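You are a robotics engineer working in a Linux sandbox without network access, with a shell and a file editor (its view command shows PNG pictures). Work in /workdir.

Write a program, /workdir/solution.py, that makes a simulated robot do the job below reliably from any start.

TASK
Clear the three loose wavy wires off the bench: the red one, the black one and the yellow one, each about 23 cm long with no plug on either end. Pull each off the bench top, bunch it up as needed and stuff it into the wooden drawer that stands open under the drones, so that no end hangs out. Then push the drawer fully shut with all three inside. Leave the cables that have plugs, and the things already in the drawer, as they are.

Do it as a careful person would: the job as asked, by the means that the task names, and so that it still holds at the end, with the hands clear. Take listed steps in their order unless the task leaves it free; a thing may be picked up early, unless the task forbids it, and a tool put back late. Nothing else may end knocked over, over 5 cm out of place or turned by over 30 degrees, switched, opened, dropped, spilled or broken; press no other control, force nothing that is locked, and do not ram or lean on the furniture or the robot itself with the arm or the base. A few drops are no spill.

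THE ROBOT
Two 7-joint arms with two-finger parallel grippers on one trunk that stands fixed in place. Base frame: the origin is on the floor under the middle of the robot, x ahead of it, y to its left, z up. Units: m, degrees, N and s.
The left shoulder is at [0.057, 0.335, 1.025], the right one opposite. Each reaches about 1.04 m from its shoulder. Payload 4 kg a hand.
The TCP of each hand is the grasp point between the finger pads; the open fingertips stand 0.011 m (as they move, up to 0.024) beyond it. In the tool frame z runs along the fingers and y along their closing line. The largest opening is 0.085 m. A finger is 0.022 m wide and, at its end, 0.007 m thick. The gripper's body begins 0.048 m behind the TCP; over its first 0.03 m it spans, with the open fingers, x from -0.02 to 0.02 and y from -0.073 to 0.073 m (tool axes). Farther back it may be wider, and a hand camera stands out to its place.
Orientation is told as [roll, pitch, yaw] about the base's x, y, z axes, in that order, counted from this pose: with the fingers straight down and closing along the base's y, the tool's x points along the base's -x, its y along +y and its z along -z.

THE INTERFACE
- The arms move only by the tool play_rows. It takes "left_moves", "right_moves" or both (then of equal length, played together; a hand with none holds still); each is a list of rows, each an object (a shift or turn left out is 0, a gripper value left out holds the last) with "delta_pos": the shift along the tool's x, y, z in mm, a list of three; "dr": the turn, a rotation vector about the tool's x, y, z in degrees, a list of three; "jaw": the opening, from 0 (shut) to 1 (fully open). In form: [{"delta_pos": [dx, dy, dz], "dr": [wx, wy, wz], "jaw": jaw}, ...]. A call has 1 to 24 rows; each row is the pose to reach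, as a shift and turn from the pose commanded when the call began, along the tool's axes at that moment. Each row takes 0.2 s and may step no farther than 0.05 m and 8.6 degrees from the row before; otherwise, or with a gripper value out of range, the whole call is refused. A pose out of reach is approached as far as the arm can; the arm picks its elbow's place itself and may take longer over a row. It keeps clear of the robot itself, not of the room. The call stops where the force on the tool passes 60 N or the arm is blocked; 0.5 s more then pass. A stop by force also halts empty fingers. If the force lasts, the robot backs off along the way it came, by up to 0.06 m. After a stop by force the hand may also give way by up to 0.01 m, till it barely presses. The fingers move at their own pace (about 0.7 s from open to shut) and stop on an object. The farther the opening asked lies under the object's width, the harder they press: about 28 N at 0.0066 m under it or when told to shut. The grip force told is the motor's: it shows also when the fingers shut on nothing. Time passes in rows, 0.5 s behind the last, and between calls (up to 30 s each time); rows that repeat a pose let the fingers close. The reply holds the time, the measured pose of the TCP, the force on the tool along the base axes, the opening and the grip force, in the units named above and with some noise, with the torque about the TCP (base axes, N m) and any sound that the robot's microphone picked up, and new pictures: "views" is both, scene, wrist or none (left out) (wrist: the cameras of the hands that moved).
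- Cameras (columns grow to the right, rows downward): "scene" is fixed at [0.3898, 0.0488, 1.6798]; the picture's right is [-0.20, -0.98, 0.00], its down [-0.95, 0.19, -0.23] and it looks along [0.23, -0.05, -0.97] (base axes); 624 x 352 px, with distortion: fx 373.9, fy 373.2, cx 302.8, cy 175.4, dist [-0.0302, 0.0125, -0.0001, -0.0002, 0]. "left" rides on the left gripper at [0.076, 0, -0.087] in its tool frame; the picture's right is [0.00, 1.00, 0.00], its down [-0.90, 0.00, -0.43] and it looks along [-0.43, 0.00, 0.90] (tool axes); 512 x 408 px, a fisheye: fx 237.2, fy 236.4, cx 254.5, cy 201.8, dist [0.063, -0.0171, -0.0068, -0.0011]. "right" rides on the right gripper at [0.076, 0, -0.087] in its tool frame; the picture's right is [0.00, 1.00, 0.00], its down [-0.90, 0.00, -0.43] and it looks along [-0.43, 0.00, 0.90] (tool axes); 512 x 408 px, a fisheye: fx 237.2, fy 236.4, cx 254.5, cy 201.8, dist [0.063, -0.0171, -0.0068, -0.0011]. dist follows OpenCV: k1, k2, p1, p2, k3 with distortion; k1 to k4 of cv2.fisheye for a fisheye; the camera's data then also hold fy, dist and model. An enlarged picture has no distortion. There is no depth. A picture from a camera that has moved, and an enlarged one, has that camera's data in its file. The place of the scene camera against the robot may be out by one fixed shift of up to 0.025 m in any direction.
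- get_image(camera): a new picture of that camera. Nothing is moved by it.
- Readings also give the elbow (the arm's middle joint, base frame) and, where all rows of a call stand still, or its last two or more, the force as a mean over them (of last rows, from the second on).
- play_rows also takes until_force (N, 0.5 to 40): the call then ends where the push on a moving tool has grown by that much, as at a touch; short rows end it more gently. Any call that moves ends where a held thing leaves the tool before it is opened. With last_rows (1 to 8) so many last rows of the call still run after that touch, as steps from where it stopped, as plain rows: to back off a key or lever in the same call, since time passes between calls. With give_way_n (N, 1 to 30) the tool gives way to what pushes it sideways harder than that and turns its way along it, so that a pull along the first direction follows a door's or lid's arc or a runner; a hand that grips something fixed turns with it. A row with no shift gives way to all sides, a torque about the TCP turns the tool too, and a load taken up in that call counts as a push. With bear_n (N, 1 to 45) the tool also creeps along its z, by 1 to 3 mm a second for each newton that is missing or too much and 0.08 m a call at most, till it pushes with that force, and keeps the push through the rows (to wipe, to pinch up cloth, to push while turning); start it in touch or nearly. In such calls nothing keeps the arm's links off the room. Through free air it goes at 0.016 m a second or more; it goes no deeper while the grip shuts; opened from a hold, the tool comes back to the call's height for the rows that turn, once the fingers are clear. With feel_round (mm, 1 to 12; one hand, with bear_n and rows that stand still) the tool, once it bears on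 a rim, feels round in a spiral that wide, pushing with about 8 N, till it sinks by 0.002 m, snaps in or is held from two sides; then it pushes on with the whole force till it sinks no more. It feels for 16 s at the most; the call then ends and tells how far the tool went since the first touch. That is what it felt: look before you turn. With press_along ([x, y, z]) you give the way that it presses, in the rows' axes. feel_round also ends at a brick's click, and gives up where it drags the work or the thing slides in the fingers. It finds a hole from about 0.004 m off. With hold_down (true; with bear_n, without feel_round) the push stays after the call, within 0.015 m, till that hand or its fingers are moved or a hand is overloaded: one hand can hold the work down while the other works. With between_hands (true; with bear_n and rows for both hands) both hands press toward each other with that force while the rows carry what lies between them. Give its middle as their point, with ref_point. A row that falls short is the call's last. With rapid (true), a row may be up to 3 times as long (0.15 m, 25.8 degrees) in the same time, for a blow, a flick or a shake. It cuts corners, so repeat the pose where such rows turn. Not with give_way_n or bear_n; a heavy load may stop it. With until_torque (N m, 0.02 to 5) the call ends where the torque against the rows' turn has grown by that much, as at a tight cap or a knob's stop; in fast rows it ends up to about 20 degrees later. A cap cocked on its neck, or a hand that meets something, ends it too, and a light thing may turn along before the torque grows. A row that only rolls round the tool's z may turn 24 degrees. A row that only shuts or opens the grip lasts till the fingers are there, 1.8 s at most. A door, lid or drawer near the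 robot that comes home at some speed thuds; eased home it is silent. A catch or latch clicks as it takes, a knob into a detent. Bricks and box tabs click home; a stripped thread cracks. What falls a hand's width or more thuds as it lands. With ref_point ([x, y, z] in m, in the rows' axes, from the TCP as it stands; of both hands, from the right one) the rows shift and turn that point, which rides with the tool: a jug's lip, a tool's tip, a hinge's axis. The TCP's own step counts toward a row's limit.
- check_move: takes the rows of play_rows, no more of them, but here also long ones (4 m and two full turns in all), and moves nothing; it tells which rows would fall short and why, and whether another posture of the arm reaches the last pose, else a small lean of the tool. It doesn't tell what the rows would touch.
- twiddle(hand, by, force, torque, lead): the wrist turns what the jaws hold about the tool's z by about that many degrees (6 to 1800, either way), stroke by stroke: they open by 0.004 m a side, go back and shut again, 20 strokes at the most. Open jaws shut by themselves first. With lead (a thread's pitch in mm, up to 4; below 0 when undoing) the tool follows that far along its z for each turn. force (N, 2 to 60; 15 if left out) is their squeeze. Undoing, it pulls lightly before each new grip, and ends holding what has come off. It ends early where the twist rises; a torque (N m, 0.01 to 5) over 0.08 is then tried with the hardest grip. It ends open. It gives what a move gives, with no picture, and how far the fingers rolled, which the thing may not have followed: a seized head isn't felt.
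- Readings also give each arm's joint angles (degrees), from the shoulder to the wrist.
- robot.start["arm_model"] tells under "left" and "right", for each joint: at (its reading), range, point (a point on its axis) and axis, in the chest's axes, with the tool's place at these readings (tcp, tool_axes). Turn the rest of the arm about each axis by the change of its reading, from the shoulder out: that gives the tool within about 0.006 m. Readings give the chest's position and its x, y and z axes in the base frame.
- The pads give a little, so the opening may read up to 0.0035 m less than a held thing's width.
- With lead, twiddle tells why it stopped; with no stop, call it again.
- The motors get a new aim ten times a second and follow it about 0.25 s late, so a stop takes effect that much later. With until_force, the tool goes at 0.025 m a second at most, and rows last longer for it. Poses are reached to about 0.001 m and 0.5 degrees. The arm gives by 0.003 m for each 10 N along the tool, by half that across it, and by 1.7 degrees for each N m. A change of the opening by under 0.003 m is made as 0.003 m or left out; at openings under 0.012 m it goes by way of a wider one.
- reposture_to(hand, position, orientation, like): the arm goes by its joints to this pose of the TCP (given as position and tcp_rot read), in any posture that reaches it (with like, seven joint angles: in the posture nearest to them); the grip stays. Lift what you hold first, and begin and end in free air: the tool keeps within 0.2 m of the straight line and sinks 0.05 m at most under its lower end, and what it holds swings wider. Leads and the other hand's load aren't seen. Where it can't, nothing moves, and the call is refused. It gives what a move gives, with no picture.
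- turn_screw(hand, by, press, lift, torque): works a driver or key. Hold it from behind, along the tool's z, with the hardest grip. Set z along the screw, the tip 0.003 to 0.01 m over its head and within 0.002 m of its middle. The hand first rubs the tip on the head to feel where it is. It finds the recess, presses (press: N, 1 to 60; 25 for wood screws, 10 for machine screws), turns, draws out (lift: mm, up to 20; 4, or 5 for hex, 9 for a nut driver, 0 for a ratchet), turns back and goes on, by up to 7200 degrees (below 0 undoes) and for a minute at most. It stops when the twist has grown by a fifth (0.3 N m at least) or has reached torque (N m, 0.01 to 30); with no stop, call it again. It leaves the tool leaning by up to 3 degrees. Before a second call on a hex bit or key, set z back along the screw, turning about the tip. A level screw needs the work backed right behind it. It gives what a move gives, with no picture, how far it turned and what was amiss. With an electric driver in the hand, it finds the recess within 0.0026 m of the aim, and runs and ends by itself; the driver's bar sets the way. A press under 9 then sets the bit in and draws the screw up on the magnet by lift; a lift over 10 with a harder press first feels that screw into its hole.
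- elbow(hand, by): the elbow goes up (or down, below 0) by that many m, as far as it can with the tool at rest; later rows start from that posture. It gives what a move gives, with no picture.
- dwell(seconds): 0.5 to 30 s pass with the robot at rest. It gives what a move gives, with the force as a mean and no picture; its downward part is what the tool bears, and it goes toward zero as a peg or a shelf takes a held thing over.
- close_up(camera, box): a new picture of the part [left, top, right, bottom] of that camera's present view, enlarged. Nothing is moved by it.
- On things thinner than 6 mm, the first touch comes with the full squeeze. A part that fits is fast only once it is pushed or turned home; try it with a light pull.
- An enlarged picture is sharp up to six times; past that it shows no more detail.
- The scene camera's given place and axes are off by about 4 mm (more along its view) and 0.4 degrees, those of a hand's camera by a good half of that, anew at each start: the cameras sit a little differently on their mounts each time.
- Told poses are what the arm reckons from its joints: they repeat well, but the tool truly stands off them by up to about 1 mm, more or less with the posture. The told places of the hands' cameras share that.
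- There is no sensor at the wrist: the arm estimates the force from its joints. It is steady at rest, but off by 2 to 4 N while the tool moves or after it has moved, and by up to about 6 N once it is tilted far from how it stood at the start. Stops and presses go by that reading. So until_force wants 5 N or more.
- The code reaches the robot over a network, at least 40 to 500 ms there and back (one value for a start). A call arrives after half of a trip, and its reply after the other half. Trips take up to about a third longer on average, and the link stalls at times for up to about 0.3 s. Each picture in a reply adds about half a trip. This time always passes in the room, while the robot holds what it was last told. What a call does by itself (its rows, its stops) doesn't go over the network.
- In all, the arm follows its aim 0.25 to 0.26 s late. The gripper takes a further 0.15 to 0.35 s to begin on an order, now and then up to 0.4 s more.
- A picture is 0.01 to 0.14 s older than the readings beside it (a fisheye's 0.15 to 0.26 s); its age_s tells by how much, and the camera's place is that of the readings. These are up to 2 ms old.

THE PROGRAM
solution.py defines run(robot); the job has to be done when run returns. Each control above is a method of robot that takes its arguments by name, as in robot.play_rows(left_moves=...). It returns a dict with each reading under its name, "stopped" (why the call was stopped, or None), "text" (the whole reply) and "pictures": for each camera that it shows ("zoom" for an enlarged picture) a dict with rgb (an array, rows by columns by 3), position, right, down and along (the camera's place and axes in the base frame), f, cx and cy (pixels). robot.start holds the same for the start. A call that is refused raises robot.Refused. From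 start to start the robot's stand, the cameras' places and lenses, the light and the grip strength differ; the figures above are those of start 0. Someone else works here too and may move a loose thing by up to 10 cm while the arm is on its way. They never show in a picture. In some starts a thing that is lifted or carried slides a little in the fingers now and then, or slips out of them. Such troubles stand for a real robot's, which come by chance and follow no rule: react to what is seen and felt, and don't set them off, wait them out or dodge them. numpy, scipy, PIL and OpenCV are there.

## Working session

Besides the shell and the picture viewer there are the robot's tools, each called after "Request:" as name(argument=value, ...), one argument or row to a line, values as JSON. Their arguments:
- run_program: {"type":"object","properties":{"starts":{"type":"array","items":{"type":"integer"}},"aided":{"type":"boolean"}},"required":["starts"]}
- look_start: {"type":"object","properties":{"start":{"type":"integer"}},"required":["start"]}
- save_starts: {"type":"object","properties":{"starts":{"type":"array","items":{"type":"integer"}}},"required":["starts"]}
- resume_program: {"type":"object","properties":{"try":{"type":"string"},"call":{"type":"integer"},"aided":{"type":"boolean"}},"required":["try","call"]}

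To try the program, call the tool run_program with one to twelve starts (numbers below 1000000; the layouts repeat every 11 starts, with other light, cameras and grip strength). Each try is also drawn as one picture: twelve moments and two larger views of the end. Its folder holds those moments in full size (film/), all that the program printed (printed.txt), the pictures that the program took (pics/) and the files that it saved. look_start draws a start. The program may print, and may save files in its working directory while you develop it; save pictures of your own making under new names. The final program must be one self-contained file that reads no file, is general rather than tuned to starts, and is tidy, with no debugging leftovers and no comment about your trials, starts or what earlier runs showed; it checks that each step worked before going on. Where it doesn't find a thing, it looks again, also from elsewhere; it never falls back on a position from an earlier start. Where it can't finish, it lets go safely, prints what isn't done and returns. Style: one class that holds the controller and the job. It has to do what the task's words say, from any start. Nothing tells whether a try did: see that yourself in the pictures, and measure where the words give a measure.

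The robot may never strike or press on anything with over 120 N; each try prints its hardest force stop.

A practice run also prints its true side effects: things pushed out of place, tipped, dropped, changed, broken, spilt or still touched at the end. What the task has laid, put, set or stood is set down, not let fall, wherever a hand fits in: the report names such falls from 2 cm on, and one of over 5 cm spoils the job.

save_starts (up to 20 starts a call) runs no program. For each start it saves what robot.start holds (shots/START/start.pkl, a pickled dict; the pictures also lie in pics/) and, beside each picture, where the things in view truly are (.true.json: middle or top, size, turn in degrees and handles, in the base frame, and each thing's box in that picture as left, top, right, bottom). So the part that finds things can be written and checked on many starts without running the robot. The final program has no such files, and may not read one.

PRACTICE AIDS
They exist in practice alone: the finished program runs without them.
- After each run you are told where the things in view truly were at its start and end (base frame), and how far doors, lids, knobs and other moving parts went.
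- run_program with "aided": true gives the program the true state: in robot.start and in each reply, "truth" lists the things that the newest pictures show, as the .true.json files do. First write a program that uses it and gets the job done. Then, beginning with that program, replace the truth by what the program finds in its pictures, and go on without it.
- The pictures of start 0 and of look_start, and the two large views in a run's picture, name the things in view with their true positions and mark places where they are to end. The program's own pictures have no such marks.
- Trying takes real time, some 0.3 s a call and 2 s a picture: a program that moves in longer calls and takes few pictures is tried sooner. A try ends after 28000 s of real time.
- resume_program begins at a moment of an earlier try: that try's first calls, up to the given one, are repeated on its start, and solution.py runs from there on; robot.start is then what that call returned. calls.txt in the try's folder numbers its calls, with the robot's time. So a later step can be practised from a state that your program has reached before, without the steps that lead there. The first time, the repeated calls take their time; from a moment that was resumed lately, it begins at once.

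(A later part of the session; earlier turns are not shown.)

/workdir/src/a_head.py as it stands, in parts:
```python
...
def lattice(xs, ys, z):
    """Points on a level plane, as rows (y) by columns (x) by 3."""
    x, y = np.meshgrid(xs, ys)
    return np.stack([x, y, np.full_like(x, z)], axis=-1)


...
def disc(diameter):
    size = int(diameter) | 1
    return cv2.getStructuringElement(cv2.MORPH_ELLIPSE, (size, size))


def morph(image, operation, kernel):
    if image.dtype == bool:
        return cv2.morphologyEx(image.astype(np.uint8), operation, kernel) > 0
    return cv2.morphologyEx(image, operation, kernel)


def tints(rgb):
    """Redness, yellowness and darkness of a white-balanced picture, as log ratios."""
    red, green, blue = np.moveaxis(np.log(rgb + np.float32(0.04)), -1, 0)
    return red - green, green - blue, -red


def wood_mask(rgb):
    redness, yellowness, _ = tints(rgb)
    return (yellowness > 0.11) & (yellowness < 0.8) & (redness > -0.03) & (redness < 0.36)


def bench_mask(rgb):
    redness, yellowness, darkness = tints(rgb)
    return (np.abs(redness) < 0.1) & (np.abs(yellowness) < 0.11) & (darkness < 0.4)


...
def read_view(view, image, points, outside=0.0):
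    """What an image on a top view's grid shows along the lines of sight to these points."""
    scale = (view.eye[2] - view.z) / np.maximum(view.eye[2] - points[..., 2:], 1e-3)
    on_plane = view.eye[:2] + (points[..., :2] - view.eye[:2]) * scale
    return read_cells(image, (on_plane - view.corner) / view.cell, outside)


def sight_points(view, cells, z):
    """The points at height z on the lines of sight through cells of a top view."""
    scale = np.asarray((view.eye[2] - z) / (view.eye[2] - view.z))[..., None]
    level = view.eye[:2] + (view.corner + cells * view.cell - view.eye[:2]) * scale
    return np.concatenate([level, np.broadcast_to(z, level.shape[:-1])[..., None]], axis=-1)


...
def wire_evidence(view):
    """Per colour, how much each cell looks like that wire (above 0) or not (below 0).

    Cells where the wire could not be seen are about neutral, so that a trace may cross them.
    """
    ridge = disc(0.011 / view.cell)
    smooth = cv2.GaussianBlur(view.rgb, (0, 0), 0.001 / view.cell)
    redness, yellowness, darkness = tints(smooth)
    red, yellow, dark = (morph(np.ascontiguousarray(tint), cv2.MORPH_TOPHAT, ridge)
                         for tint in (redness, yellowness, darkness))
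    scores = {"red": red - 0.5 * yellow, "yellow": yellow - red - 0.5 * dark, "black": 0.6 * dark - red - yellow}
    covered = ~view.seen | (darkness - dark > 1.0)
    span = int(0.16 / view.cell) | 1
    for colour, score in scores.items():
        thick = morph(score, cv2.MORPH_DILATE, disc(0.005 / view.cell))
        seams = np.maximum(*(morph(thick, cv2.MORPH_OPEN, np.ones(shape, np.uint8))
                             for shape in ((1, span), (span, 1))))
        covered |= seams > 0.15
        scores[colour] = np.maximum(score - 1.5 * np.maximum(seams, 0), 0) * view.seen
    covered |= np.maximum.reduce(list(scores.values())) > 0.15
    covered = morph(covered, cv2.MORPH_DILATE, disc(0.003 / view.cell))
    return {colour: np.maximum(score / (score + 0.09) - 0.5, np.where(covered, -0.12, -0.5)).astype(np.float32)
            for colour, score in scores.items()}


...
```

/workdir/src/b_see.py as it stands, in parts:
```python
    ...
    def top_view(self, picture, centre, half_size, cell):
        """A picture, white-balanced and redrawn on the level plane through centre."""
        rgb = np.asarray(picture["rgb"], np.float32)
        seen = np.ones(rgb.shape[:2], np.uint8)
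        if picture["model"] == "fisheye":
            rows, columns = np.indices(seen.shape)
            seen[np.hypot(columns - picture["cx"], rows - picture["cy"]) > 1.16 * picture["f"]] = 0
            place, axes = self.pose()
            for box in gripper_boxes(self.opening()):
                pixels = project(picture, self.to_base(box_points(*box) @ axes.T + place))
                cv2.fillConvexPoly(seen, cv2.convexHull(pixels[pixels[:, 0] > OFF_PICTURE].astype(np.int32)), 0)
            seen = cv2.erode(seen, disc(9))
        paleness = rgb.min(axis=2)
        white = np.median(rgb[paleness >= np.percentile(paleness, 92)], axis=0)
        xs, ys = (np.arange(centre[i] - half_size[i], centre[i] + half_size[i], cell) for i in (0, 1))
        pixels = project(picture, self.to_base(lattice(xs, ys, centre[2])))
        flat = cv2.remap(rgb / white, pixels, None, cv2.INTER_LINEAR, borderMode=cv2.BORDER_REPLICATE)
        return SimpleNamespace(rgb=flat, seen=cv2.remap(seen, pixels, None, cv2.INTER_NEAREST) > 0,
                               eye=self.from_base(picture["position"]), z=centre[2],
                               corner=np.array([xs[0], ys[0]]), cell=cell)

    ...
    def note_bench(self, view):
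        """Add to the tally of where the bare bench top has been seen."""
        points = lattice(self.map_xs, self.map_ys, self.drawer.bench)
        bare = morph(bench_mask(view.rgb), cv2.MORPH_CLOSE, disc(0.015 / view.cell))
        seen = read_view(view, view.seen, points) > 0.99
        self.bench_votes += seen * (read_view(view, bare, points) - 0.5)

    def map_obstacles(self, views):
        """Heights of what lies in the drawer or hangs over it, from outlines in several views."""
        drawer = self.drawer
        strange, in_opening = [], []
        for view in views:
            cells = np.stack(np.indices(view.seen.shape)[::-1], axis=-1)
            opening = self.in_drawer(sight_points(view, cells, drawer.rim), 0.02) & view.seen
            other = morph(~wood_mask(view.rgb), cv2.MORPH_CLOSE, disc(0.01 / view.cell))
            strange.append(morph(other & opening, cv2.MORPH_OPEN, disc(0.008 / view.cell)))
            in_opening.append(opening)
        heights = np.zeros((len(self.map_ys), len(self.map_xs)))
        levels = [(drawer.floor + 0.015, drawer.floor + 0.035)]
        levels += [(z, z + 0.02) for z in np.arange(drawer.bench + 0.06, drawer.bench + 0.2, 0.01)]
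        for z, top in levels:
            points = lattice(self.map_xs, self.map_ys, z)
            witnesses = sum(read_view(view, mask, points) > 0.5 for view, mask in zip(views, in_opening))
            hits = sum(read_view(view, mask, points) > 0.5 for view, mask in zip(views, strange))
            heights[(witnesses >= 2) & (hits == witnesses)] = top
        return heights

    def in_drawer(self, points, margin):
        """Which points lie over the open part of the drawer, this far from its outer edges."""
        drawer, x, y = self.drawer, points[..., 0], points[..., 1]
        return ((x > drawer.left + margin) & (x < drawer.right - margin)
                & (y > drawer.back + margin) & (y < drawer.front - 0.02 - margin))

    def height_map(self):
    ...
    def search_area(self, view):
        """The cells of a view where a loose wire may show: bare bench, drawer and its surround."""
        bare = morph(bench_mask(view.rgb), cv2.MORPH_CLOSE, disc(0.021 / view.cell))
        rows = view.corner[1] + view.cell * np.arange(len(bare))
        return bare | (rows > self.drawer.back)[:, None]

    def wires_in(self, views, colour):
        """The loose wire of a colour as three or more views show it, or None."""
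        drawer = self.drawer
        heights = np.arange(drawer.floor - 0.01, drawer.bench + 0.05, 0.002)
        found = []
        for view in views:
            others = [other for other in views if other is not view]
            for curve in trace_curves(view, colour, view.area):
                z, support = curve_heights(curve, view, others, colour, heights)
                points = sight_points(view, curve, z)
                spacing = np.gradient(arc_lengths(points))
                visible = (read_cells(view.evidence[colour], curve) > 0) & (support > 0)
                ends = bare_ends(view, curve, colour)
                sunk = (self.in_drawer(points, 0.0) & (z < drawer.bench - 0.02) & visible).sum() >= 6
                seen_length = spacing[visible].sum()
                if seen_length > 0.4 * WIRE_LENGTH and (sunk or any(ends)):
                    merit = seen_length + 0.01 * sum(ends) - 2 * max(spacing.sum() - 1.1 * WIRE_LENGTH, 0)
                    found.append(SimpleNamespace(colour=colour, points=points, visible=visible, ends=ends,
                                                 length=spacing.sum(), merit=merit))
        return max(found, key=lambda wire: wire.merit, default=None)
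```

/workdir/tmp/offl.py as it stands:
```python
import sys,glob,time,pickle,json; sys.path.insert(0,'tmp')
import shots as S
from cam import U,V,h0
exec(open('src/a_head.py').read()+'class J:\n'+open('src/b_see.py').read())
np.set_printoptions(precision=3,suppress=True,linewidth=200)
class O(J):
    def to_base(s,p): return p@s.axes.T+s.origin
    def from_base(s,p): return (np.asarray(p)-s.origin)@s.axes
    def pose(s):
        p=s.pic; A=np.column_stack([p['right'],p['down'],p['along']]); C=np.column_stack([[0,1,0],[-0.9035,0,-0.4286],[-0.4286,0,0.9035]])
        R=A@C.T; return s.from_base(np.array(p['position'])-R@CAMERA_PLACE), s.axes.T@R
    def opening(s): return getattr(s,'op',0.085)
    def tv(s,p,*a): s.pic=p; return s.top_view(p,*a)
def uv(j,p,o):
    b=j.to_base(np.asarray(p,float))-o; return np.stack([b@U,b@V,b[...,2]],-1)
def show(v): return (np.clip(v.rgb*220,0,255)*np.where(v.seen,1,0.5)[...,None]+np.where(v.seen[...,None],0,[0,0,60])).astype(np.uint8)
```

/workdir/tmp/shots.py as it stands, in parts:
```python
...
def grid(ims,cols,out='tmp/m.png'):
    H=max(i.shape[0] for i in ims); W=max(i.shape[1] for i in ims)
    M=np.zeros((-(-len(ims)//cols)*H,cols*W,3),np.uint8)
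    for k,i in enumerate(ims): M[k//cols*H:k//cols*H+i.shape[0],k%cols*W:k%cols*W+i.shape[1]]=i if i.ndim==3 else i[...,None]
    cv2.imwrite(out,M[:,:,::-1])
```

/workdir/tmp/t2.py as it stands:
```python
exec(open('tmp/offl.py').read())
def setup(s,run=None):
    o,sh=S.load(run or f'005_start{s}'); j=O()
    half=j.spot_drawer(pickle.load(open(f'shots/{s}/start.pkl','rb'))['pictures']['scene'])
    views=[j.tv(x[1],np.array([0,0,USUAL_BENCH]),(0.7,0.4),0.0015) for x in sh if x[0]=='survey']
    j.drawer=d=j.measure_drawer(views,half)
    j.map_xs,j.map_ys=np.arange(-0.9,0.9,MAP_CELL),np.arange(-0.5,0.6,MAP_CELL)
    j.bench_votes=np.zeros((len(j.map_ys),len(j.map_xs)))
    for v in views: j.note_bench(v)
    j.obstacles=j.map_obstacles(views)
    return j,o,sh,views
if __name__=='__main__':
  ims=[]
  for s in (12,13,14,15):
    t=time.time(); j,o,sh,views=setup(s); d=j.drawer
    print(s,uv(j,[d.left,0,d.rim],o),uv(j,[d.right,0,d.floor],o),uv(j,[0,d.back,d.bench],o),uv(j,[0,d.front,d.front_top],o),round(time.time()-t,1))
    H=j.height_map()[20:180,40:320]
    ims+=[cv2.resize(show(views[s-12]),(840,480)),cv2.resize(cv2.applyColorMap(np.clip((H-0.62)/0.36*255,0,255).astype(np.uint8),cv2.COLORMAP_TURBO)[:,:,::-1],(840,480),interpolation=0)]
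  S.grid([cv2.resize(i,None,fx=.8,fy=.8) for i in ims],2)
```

View /workdir/tmp/m.png

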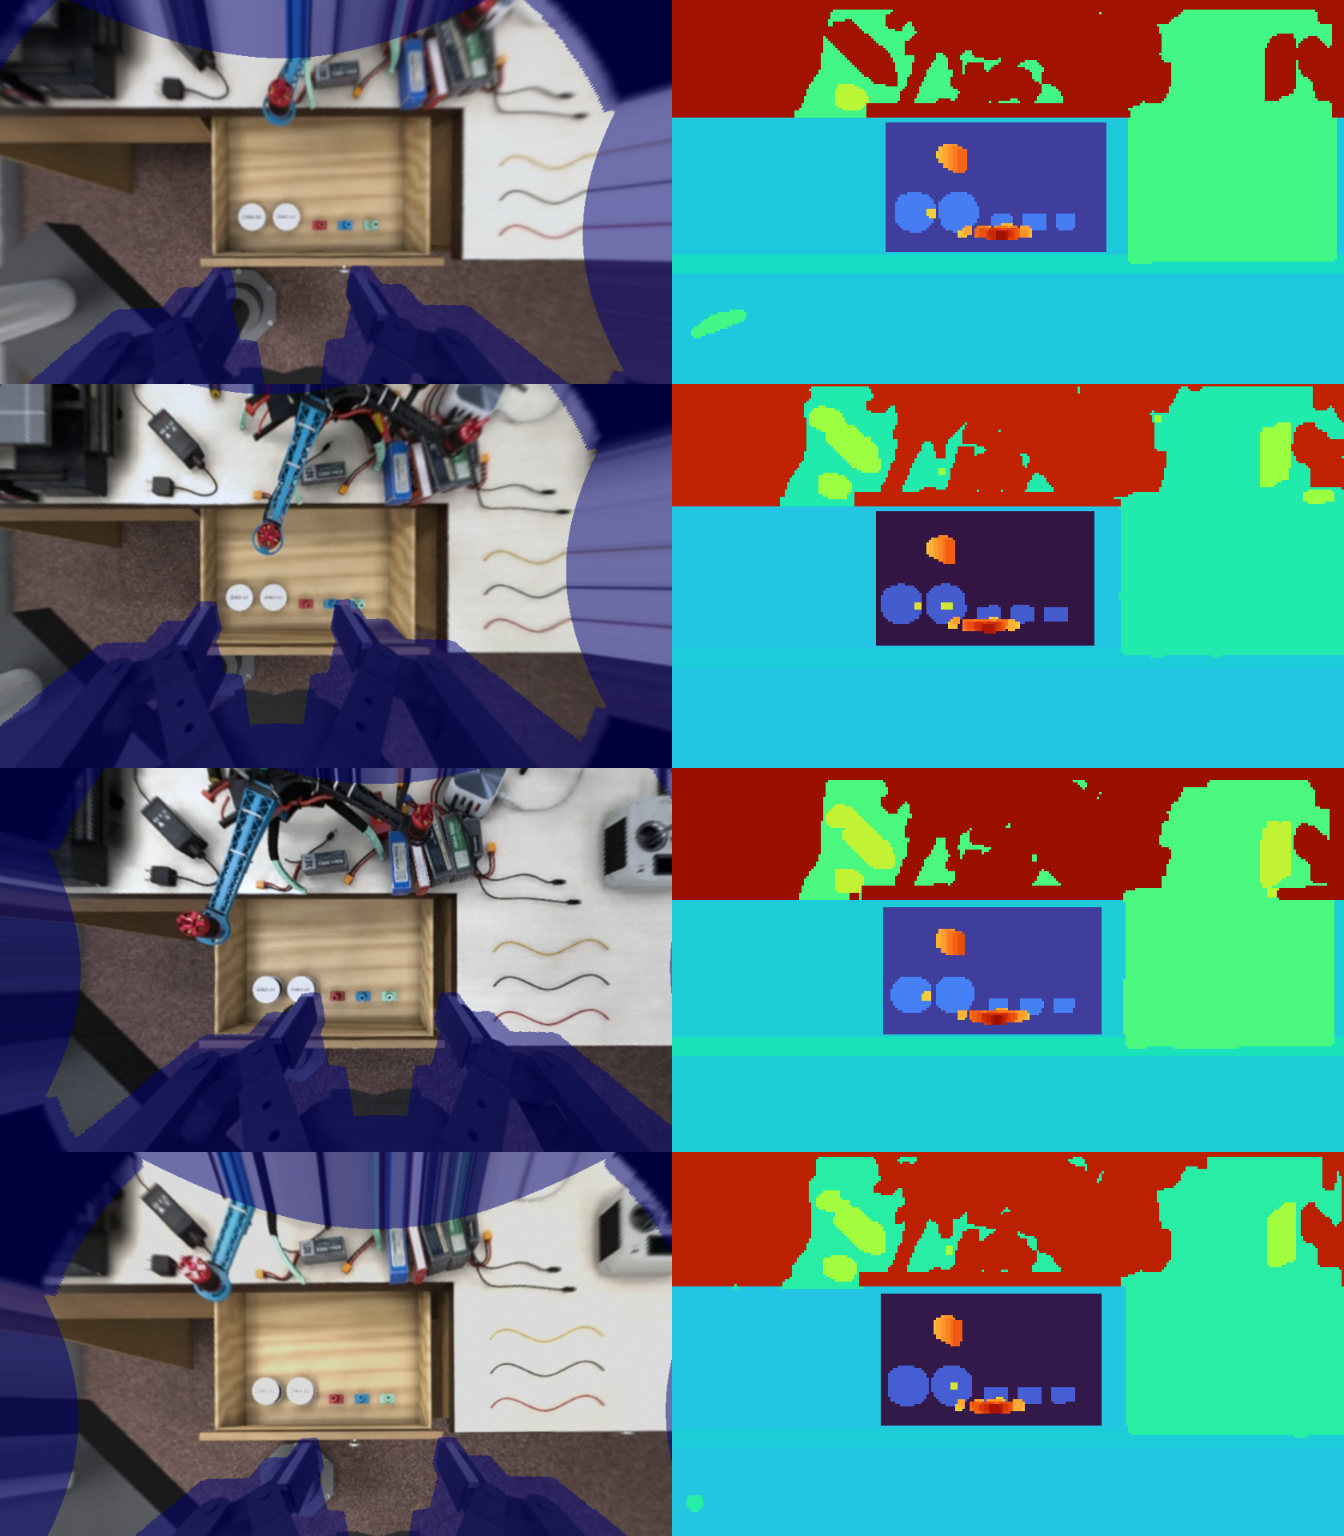

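```bash
cd /workdir; python3 - <<'EOF'
s=open('src/b_see.py').read()
a=s.index('    def map_obstacles'); b=s.index('    def in_drawer')
s=s[:a]+'''    def map_obstacles(self, views):
        """Heights of what lies in the drawer or reaches over it, from outlines in several views."""
        drawer = self.drawer
        openings, things, overhangs = [], [], []
        for view in views:
            at_rim = sight_points(view, np.stack(np.indices(view.seen.shape)[::-1], axis=-1), drawer.rim)
            opening = self.in_drawer(at_rim, 0.015) & view.seen
            other = morph(~wood_mask(view.rgb), cv2.MORPH_CLOSE, disc(0.01 / view.cell))
            other = morph(other & opening, cv2.MORPH_OPEN, disc(0.008 / view.cell))
            openings.append(opening)
            things.append(other)
            overhangs.append(ndimage.binary_propagation(other & (at_rim[..., 1] < drawer.back + 0.03), mask=other))

        def occupied(masks, z):
            points = lattice(self.map_xs, self.map_ys, z)
            witnesses = sum(read_view(view, mask, points) > 0.5 for view, mask in zip(views, openings))
            hits = sum(read_view(view, mask, points) > 0.5 for view, mask in zip(views, masks))
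            return (witnesses >= 2) & (hits == witnesses)

        over = np.max([occupied(overhangs, z) * (z + 0.02) for z in drawer.bench + np.arange(0.02, 0.2, 0.01)], axis=0)
        for row in range(len(over) - 2, -1, -1):    # what holds an overhang up fans out toward the bench
            over[row] = np.maximum(over[row], ndimage.maximum_filter1d(over[row + 1], 3 if row % 3 == 0 else 1))
        over[self.map_ys < drawer.back] = 0.0
        return np.maximum(over, occupied(things, drawer.floor + 0.015) * (drawer.floor + 0.035))

'''+s[b:]
open('src/b_see.py','w').write(s)
EOF
cat > tmp/t5.py <<'EOF'
__name__='x'
exec(open('tmp/t2.py').read())
def station(j,sh,name):
    pics=[x for x in sh if x[0]==name]
    p=pics[1][1]; z=0.64 if 'drawer' in name else 0.76 if 'wing' in name else 0.72
    e=np.array(p['position']); a=np.array(p['along']); c=j.from_base(e+a*(z-e[2])/a[2])
    views=[j.tv(x[1],c,(0.3,0.24),0.001) for x in pics]
    for v in views: v.evidence=wire_evidence(v); v.area=j.search_area(v)
    return views,pics[-1][2]
CC={'red':(255,0,255),'black':(0,255,255),'yellow':(0,255,0)}
def draw(v,ws):
    im=show(v).copy()
    for w in ws:
        if w is None: continue
        sc=(v.eye[2]-v.z)/(v.eye[2]-w.points[:,2:]); c=(v.eye[:2]+(w.points[:,:2]-v.eye[:2])*sc-v.corner)/v.cell
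        for k,q in enumerate(c): cv2.circle(im,(int(q[0]),int(q[1]+5)),1,CC[w.colour] if w.visible[k] else (255,255,255),-1)
    return im
ims=[]
for s in map(int,sys.argv[1].split(',')):
    j,o,sh,_=setup(s)
    for name in sys.argv[2].split(','):
        t=time.time(); views,T=station(j,sh,name); t1=time.time()-t
        ws=[j.wires_in(views,c) for c in COLOURS]
        print(s,name,round(t1,1),round(time.time()-t,1))
        for c,w in zip(COLOURS,ws):
            tr=T[f'spare {c} lead']; q=np.array(tr['centre'])-o
            line=f"   {c:6s} true {np.array([q@U,q@V,q[2]])} top {tr['top_z']:.3f}"
            if w is not None:
                P=uv(j,w.points,o); line+=f" | got {(P.min(0)+P.max(0))/2} z {P[:,2].min():.3f}..{P[:,2].max():.3f} len {w.length:.3f} vis {w.visible.mean():.2f} ends {w.ends}"
            print(line)
        ims.append(draw(views[1],ws))
S.grid(ims,min(3,len(ims)) if len(ims)!=4 else 2)
EOF
python3 tmp/t5.py 12,13,14,15 wing0
```

```text
12 wing0 0.5 1.2
   red    true [0.402 0.206 0.762] top 0.762 | got [0.4   0.205 0.757] z 0.754..0.759 len 0.258 vis 1.00 ends [True, True]
   black  true [0.403 0.136 0.762] top 0.762 | got [0.401 0.133 0.756] z 0.753..0.759 len 0.258 vis 1.00 ends [True, True]
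   yellow true [0.402 0.066 0.762] top 0.762 | got [0.382 0.063 0.76 ] z 0.759..0.761 len 0.209 vis 0.62 ends [True, False]
13 wing0 0.6 1.2
   red    true [0.404 0.206 0.762] top 0.762 | got [0.405 0.207 0.757] z 0.755..0.759 len 0.259 vis 1.00 ends [True, True]
   black  true [0.403 0.136 0.762] top 0.762 | got [0.407 0.137 0.757] z 0.755..0.759 len 0.255 vis 1.00 ends [True, True]
   yellow true [0.404 0.066 0.762] top 0.762 | got [0.387 0.066 0.758] z 0.755..0.761 len 0.214 vis 0.92 ends [True, False]
14 wing0 0.4 1.1
   red    true [0.402 0.206 0.762] top 0.762 | got [0.408 0.205 0.759] z 0.752..0.766 len 0.275 vis 0.97 ends [True, True]
   black  true [0.402 0.135 0.762] top 0.762 | got [0.409 0.132 0.75 ] z 0.736..0.764 len 0.280 vis 0.98 ends [True, True]
   yellow true [0.402 0.066 0.762] top 0.762 | got [0.402 0.056 0.753] z 0.742..0.763 len 0.259 vis 0.98 ends [True, False]
15 wing0 0.6 1.6
   red    true [0.402 0.206 0.762] top 0.762 | got [0.407 0.206 0.755] z 0.750..0.760 len 0.267 vis 0.98 ends [True, True]
   black  true [0.403 0.136 0.762] top 0.762 | got [0.407 0.134 0.755] z 0.746..0.764 len 0.271 vis 0.98 ends [True, True]
   yellow true [0.402 0.066 0.762] top 0.762 | got [0.404 0.063 0.758] z 0.752..0.764 len 0.259 vis 0.89 ends [True, True]
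```

View /workdir/tmp/m.png

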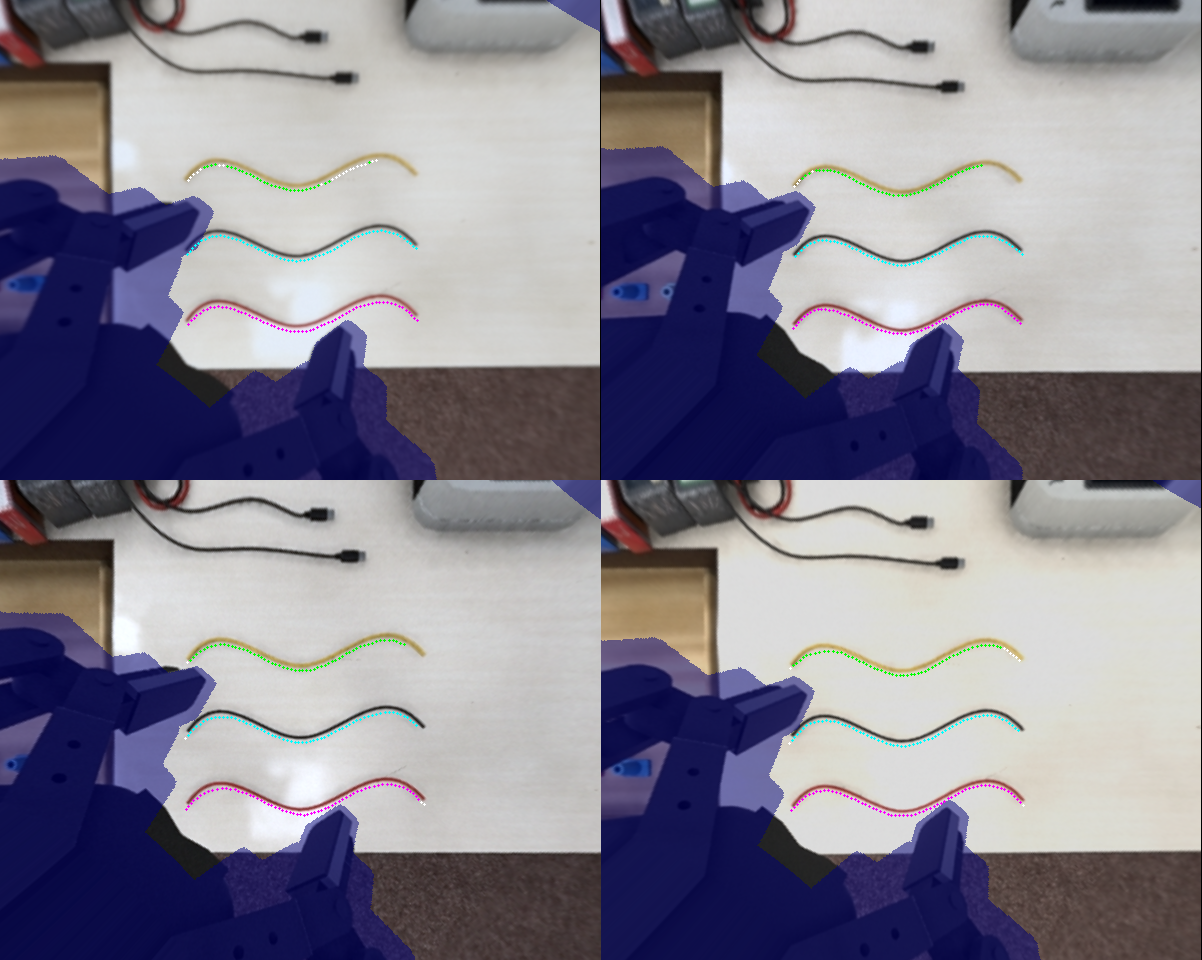

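```bash
cd /workdir; sed -i 's/ridge = disc(0.011 \/ view.cell)/ridge = disc(0.015 \/ view.cell)/' src/a_head.py; python3 tmp/t5.py 12,13,14,15 gap2,drawer3 >tmp/o.txt; cat tmp/o.txt; python3 - <<'EOF'
import cv2
m=cv2.imread('/workdir/tmp/m.png'); cv2.imwrite('/workdir/tmp/m.png',cv2.resize(m,None,fx=.8,fy=.8,interpolation=cv2.INTER_AREA))
EOF
```

```text
12 gap2 0.4 1.1
   red    true [0.276 0.105 0.762] top 0.762 | got [0.269 0.109 0.762] z 0.755..0.769 len 0.253 vis 0.99 ends [True, True]
   black  true [0.035 0.089 0.637] top 0.637 | got [0.03  0.087 0.636] z 0.631..0.641 len 0.248 vis 0.83 ends [True, False]
   yellow true [0.12  0.083 0.67 ] top 0.726 | got [0.116 0.078 0.677] z 0.636..0.718 len 0.245 vis 0.98 ends [True, False]
12 drawer3 0.3 0.7
   red    true [0.276 0.105 0.762] top 0.762
   black  true [0.035 0.089 0.637] top 0.637 | got [0.026 0.087 0.634] z 0.631..0.637 len 0.252 vis 0.77 ends [True, True]
   yellow true [0.12  0.083 0.67 ] top 0.726 | got [0.117 0.082 0.674] z 0.635..0.713 len 0.254 vis 1.00 ends [False, False]
13 gap2 0.4 1.1
   red    true [0.126 0.067 0.667] top 0.722 | got [0.126 0.07  0.679] z 0.639..0.719 len 0.244 vis 1.00 ends [False, True]
   black  true [0.211 0.112 0.739] top 0.796 | got [0.213 0.113 0.729] z 0.667..0.791 len 0.256 vis 0.83 ends [True, True]
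   yellow true [0.02  0.079 0.637] top 0.637 | got [0.019 0.077 0.636] z 0.631..0.641 len 0.246 vis 0.56 ends [True, False]
13 drawer3 0.4 0.8
   red    true [0.126 0.067 0.667] top 0.722 | got [0.124 0.07  0.67 ] z 0.633..0.707 len 0.239 vis 1.00 ends [False, True]
   black  true [0.211 0.112 0.739] top 0.796 | got [0.171 0.105 0.688] z 0.649..0.728 len 0.130 vis 1.00 ends [False, True]
   yellow true [0.02  0.079 0.637] top 0.637 | got [0.014 0.073 0.626] z 0.613..0.639 len 0.262 vis 1.00 ends [True, True]
14 gap2 0.4 1.0
   red    true [0.188 0.069 0.724] top 0.823 | got [0.188 0.067 0.727] z 0.638..0.816 len 0.251 vis 0.94 ends [True, True]
   black  true [0.189 0.079 0.723] top 0.821 | got [0.187 0.077 0.728] z 0.640..0.815 len 0.249 vis 1.00 ends [True, True]
   yellow true [0.033 0.084 0.637] top 0.637 | got [0.045 0.074 0.637] z 0.636..0.638 len 0.226 vis 0.93 ends [True, True]
14 drawer3 0.3 0.9
   red    true [0.188 0.069 0.724] top 0.823 | got [0.174 0.076 0.694] z 0.640..0.748 len 0.186 vis 1.00 ends [False, True]
   black  true [0.189 0.079 0.723] top 0.821 | got [0.177 0.09  0.698] z 0.634..0.762 len 0.191 vis 0.77 ends [False, True]
   yellow true [0.033 0.084 0.637] top 0.637 | got [0.038 0.088 0.638] z 0.636..0.640 len 0.258 vis 0.97 ends [True, True]
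15 gap2 0.3 0.8
   red    true [0.226 0.084 0.749] top 0.791 | got [0.239 0.075 0.731] z 0.700..0.761 len 0.272 vis 0.81 ends [True, True]
   black  true [0.207 0.103 0.736] top 0.800 | got [0.222 0.099 0.717] z 0.699..0.734 len 0.286 vis 0.64 ends [False, True]
   yellow true [0.033 0.082 0.637] top 0.637 | got [0.043 0.074 0.63 ] z 0.618..0.642 len 0.239 vis 0.80 ends [True, True]
15 drawer3 0.3 0.7
   red    true [0.226 0.084 0.749] top 0.791 | got [0.172 0.107 0.729] z 0.704..0.754 len 0.125 vis 1.00 ends [False, True]
   black  true [0.207 0.103 0.736] top 0.800
   yellow true [0.033 0.082 0.637] top 0.637 | got [0.038 0.085 0.632] z 0.630..0.634 len 0.257 vis 1.00 ends [True, True]
```

View /workdir/tmp/m.png

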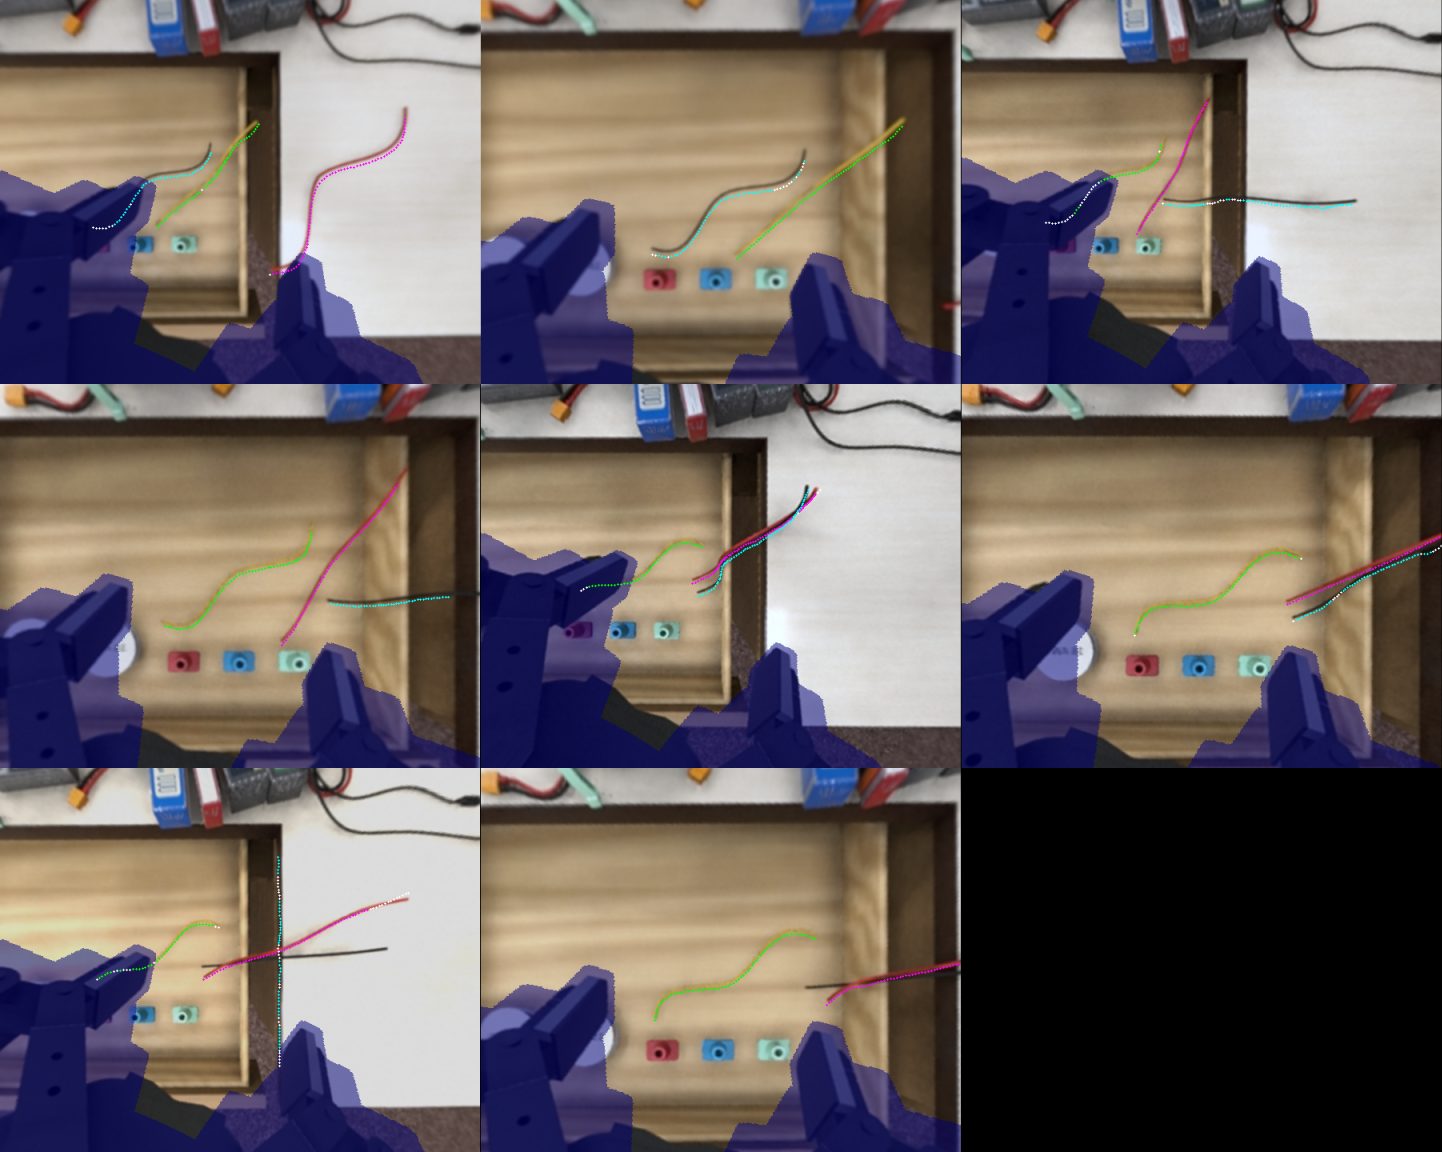

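```bash
cd /workdir; python3 - <<'EOF'
s=open('src/a_head.py').read()
s=s.replace('''    span = int(0.16 / view.cell) | 1
    for colour, score in scores.items():
        thick = morph(score, cv2.MORPH_DILATE, disc(0.005 / view.cell))
        seams = np.maximum(*(morph(thick, cv2.MORPH_OPEN, np.ones(shape, np.uint8))
                             for shape in ((1, span), (span, 1))))
''','''    gap, span = (np.ones((1, int(length / view.cell) | 1), np.uint8) for length in (0.025, 0.16))
    for colour, score in scores.items():
        thick = morph(score, cv2.MORPH_DILATE, disc(0.005 / view.cell))
        seams = np.maximum(morph(morph(thick, cv2.MORPH_CLOSE, gap), cv2.MORPH_OPEN, span),
                           morph(morph(thick, cv2.MORPH_CLOSE, gap.T), cv2.MORPH_OPEN, span.T))
''')
open('src/a_head.py','w').write(s)
s=open('src/b_see.py').read()
s=s.replace("drawer.bench + 0.05, 0.002)","drawer.bench + 0.08, 0.002)")
open('src/b_see.py','w').write(s)
EOF
python3 tmp/t5.py 12,13,14,15 wing0,wing1,wing2,gap0,gap1,gap2,drawer0,drawer1,drawer2,drawer3 >tmp/o.txt; python3 - <<'EOF'
import re,numpy as np
n=0
for l in open('/workdir/tmp/o.txt'):
    if not l.startswith(' '): name=l.split()[:2]; continue
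    v=[np.array(x.split(),float) for x in re.findall(r'\[([-0-9. ]+)\]',l)]
    if 'got' in l:
        n+=1
        ln=float(re.search(r'len (\S+)',l)[1])
        if np.abs(v[0]-v[1])[:2].max()>0.015 or not 0.225<ln<0.28: print(*name,l.strip()[:170])
    else:
        c={'wing':0.4,'gap':0.17,'drawer':0.02}[name[1][:-1]]
        if abs(v[0][0]-c)<0.17: print(*name,'MISS',l.strip())
print(n)
EOF
```

```text
12 wing0 MISS yellow true [0.402 0.066 0.762] top 0.762
12 wing1 MISS yellow true [0.403 0.065 0.762] top 0.762
12 gap0 black  true [0.403 0.136 0.762] top 0.762 | got [0.361 0.138 0.756] z 0.751..0.761 len 0.164 vis 0.98 ends [True, False]
13 wing1 yellow true [0.404 0.066 0.762] top 0.762 | got [0.389 0.063 0.758] z 0.753..0.763 len 0.213 vis 0.49 ends [True, False]
13 wing2 black  true [0.224 0.108 0.749] top 0.786 | got [0.263 0.081 0.765] z 0.754..0.776 len 0.145 vis 0.89 ends [True, False]
13 wing2 MISS yellow true [0.404 0.066 0.762] top 0.762
13 gap0 black  true [0.403 0.136 0.762] top 0.762 | got [0.366 0.137 0.747] z 0.745..0.749 len 0.165 vis 0.96 ends [True, False]
13 gap0 yellow true [0.404 0.066 0.762] top 0.762 | got [0.364 0.064 0.748] z 0.745..0.751 len 0.149 vis 0.76 ends [False, True]
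13 gap2 yellow true [0.02  0.079 0.637] top 0.637 | got [0.061 0.041 0.633] z 0.627..0.639 len 0.131 vis 0.88 ends [True, True]
13 drawer2 black  true [0.224 0.108 0.749] top 0.786 | got [0.177 0.127 0.726] z 0.699..0.753 len 0.144 vis 0.69 ends [False, True]
13 drawer3 black  true [0.211 0.112 0.739] top 0.796 | got [0.172 0.105 0.688] z 0.651..0.726 len 0.131 vis 0.93 ends [False, True]
14 wing0 yellow true [0.402 0.066 0.762] top 0.762 | got [0.412 0.059 0.757] z 0.746..0.768 len 0.280 vis 0.65 ends [True, False]
14 wing1 red    true [0.19  0.08  0.725] top 0.826 | got [0.216 0.078 0.791] z 0.746..0.836 len 0.141 vis 0.67 ends [False, True]
14 wing1 black  true [0.402 0.135 0.762] top 0.762 | got [0.411 0.132 0.746] z 0.732..0.760 len 0.289 vis 0.97 ends [True, True]
14 wing1 yellow true [0.402 0.066 0.762] top 0.762 | got [0.413 0.054 0.744] z 0.728..0.761 len 0.285 vis 0.51 ends [True, True]
14 wing2 red    true [0.19  0.077 0.725] top 0.824 | got [0.214 0.065 0.783] z 0.740..0.826 len 0.134 vis 0.85 ends [True, True]
14 gap0 black  true [0.402 0.135 0.762] top 0.762 | got [0.354 0.138 0.763] z 0.762..0.765 len 0.152 vis 1.00 ends [False, True]
14 gap0 yellow true [0.402 0.066 0.762] top 0.762 | got [0.355 0.068 0.763] z 0.762..0.764 len 0.147 vis 0.98 ends [False, True]
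14 gap1 yellow true [0.402 0.066 0.762] top 0.762 | got [0.351 0.068 0.764] z 0.758..0.770 len 0.145 vis 0.76 ends [False, True]
14 drawer1 red    true [0.19  0.08  0.725] top 0.826 | got [0.181 0.08  0.686] z 0.632..0.740 len 0.193 vis 0.95 ends [False, True]
14 drawer2 red    true [0.19  0.077 0.725] top 0.824 | got [0.179 0.08  0.689] z 0.632..0.746 len 0.196 vis 0.95 ends [False, True]
14 drawer2 black  true [0.192 0.086 0.725] top 0.823 | got [0.18  0.094 0.695] z 0.632..0.758 len 0.190 vis 0.79 ends [False, True]
14 drawer3 red    true [0.188 0.069 0.724] top 0.823 | got [0.18  0.073 0.69 ] z 0.632..0.748 len 0.196 vis 0.95 ends [False, True]
14 drawer3 black  true [0.189 0.079 0.723] top 0.821 | got [0.178 0.089 0.697] z 0.632..0.762 len 0.192 vis 0.75 ends [False, True]
15 wing1 red    true [0.228 0.086 0.751] top 0.792 | got [0.252 0.077 0.76 ] z 0.728..0.793 len 0.200 vis 1.00 ends [True, False]
15 wing2 black  true [0.231 0.103 0.751] top 0.783 | got [0.256 0.095 0.755] z 0.740..0.770 len 0.216 vis 0.58 ends [True, False]
15 gap0 black  true [0.403 0.136 0.762] top 0.762 | got [0.348 0.141 0.77 ] z 0.768..0.772 len 0.144 vis 1.00 ends [True, False]
15 gap0 yellow true [0.402 0.066 0.762] top 0.762 | got [0.351 0.073 0.77 ] z 0.768..0.772 len 0.143 vis 0.93 ends [False, True]
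15 gap2 MISS black  true [0.207 0.103 0.736] top 0.800
15 drawer1 red    true [0.228 0.086 0.751] top 0.792 | got [0.174 0.111 0.734] z 0.710..0.758 len 0.122 vis 1.00 ends [False, False]
15 drawer2 red    true [0.228 0.085 0.75 ] top 0.793 | got [0.178 0.107 0.733] z 0.712..0.754 len 0.132 vis 0.91 ends [False, True]
15 drawer3 red    true [0.226 0.084 0.749] top 0.791 | got [0.173 0.106 0.728] z 0.702..0.753 len 0.128 vis 0.98 ends [False, True]
79
```

```bash
cd /workdir; cat > tmp/t6.py <<'EOF'
import sys; sys.argv=['','12','wing0']
src=open('tmp/t5.py').read(); exec(src[:src.index('ims=[]')])
ims=[]
for s,name,k in ((12,'wing0',0),(15,'gap2',1),(14,'drawer3',0),(13,'gap2',2)):
    j,o,sh,_=setup(s); views,T=station(j,sh,name); view=views[k]
    ridge = disc(0.015 / view.cell)
    smooth = cv2.GaussianBlur(view.rgb, (0, 0), 0.001 / view.cell)
    red, yellow, dark = (morph(np.ascontiguousarray(t), cv2.MORPH_TOPHAT, ridge) for t in tints(smooth))
    g=lambda a:np.clip(a/0.4*255,0,255).astype(np.uint8)*view.seen
    ims+=[show(view),g(yellow),g(yellow - red - 0.5 * dark),g(0.6 * dark - red - yellow)]
    if s==12:
        for x in (200,250,300,350,400):
            y=140+yellow[140:200,x].argmax(); print(x,y,red[y,x],yellow[y,x],dark[y,x])
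S.grid([cv2.resize(i[40:440,60:500],None,fx=.8,fy=.8,interpolation=cv2.INTER_AREA) for i in ims],4)
EOF
python3 tmp/t6.py
```

```text
200 166 0.09253597 0.25199127 0.1786093
250 170 0.100996286 0.29982066 0.109200075
300 186 0.09604972 0.27758002 0.124829054
350 165 0.09347842 0.2638437 0.13108642
400 161 0.0835453 0.23974901 0.10936268
```

View /workdir/tmp/m.png

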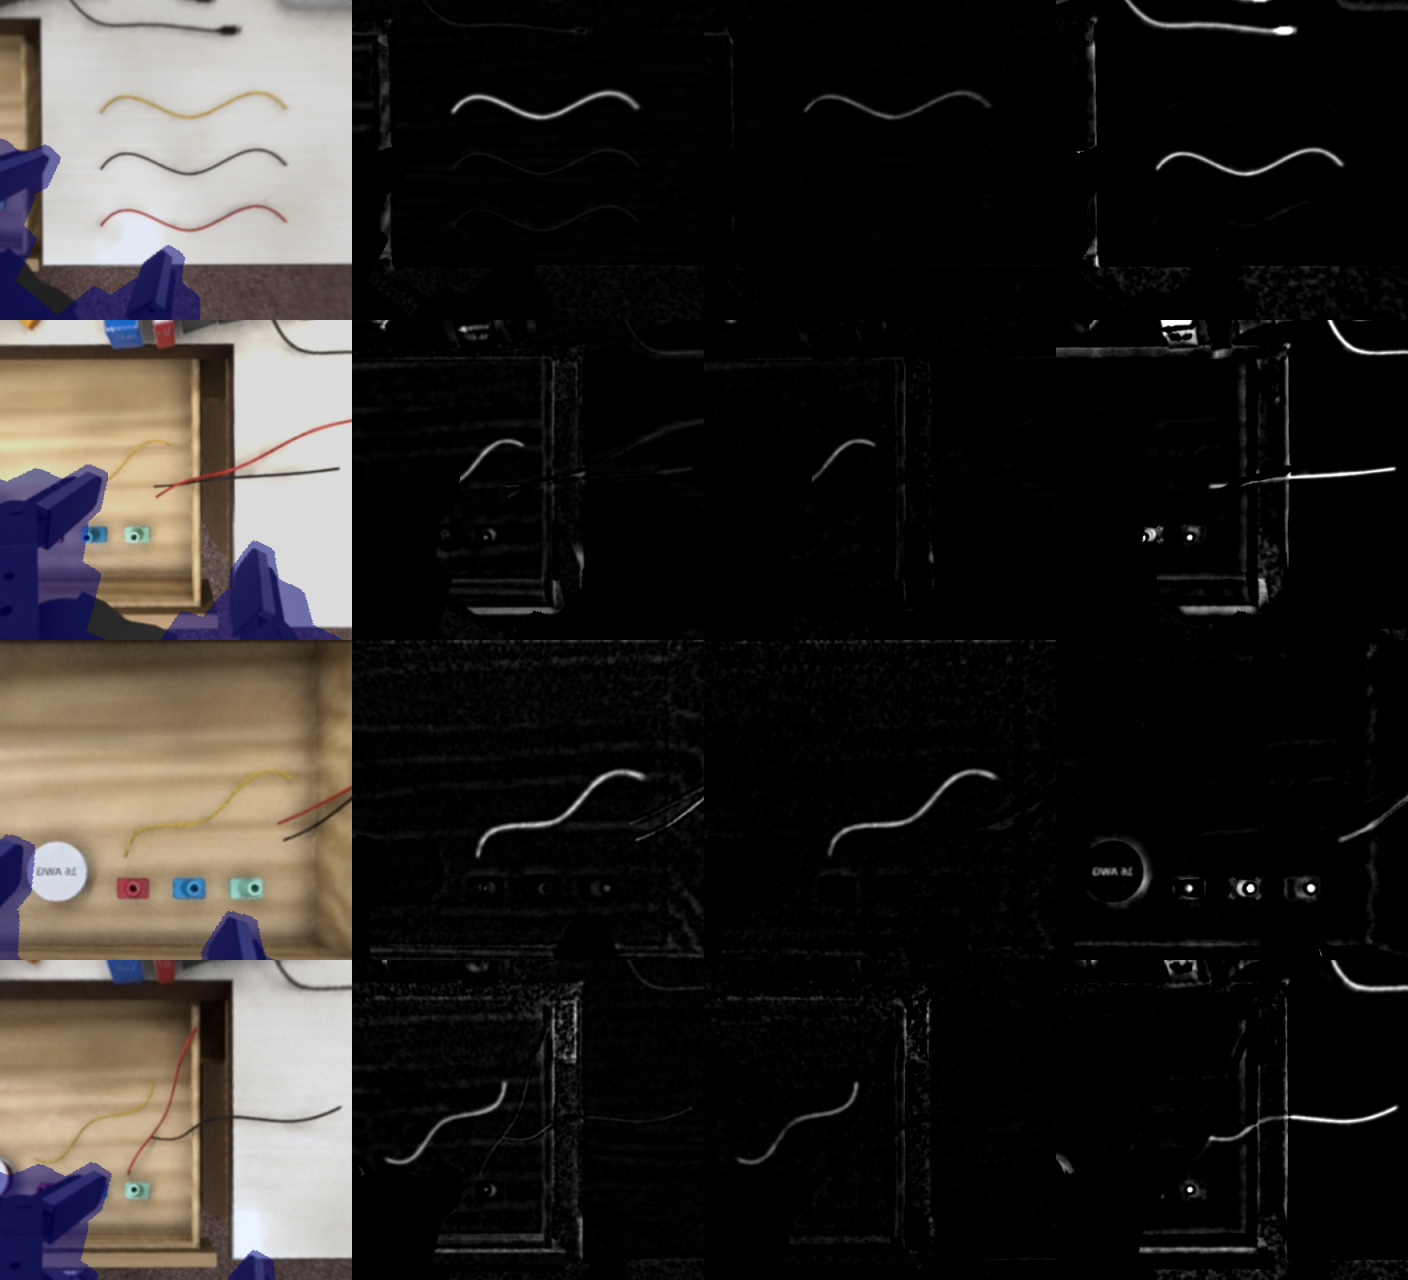

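```bash
cd /workdir; python3 - <<'EOF'
s=open('src/a_head.py').read()
s=s.replace('''    scores = {"red": red - 0.5 * yellow, "yellow": yellow - red - 0.5 * dark, "black": 0.6 * dark - red - yellow}
''','''    scores = {"red": red - 0.5 * yellow,
              "black": 0.6 * dark - red - 0.5 * yellow,
              "yellow": yellow - 0.5 * red - 0.3 * dark}
''')
s=s.replace('''cv2.MORPH_OPEN, span.T))
''','''cv2.MORPH_OPEN, span.T)) * ~view.bare
''')
open('src/a_head.py','w').write(s)
s=open('src/b_see.py').read()
s=s.replace('''        return SimpleNamespace(rgb=flat, seen=cv2.remap(seen, pixels, None, cv2.INTER_NEAREST) > 0,
''','''        return SimpleNamespace(rgb=flat, seen=cv2.remap(seen, pixels, None, cv2.INTER_NEAREST) > 0,
                               bare=morph(bench_mask(flat), cv2.MORPH_CLOSE, disc(0.019 / cell)),
''')
s=s.replace('''        bare = morph(bench_mask(view.rgb), cv2.MORPH_CLOSE, disc(0.015 / view.cell))
''','')
s=s.replace("read_view(view, bare, points) - 0.5","read_view(view, view.bare, points) - 0.5")
s=s.replace('''        bare = morph(bench_mask(view.rgb), cv2.MORPH_CLOSE, disc(0.021 / view.cell))
        rows = view.corner[1] + view.cell * np.arange(len(bare))
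        return bare | (rows > self.drawer.back)[:, None]''','''        rows = view.corner[1] + view.cell * np.arange(len(view.bare))
        return view.bare | (rows > self.drawer.back)[:, None]''')
open('src/b_see.py','w').write(s)
EOF
cat > tmp/sum5.py <<'EOF'
import re,numpy as np
n=0
for l in open('/workdir/tmp/o.txt'):
    if not l.startswith(' '): name=l.split()[:2]; continue
    v=[np.array(x.split(),float) for x in re.findall(r'\[([-0-9. ]+)\]',l)]
    c={'wing':0.4,'gap':0.17,'drawer':0.02}[name[1][:-1]]
    if 'got' in l:
        n+=1
        ln=float(re.search(r'len (\S+)',l)[1]); e=np.abs(v[0]-v[1])[:2].max()
        if e>0.07 or (abs(v[0][0]-c)<0.14 and (e>0.015 or not 0.225<ln<0.28)): print(*name,l.strip()[:170])
    elif abs(v[0][0]-c)<0.14: print(*name,'MISS',l.strip())
print(n)
EOF
python3 tmp/t5.py 12,13,14,15 wing0,wing1,wing2,gap0,gap1,gap2,drawer0,drawer1,drawer2,drawer3 >tmp/o.txt; python3 tmp/sum5.py
```

```text
14 wing0 yellow true [0.402 0.066 0.762] top 0.762 | got [0.41  0.056 0.748] z 0.734..0.761 len 0.284 vis 0.98 ends [True, True]
14 wing1 black  true [0.402 0.135 0.762] top 0.762 | got [0.411 0.132 0.747] z 0.732..0.762 len 0.288 vis 0.97 ends [True, True]
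14 wing1 yellow true [0.402 0.066 0.762] top 0.762 | got [0.412 0.055 0.745] z 0.730..0.760 len 0.291 vis 0.81 ends [True, True]
84
```

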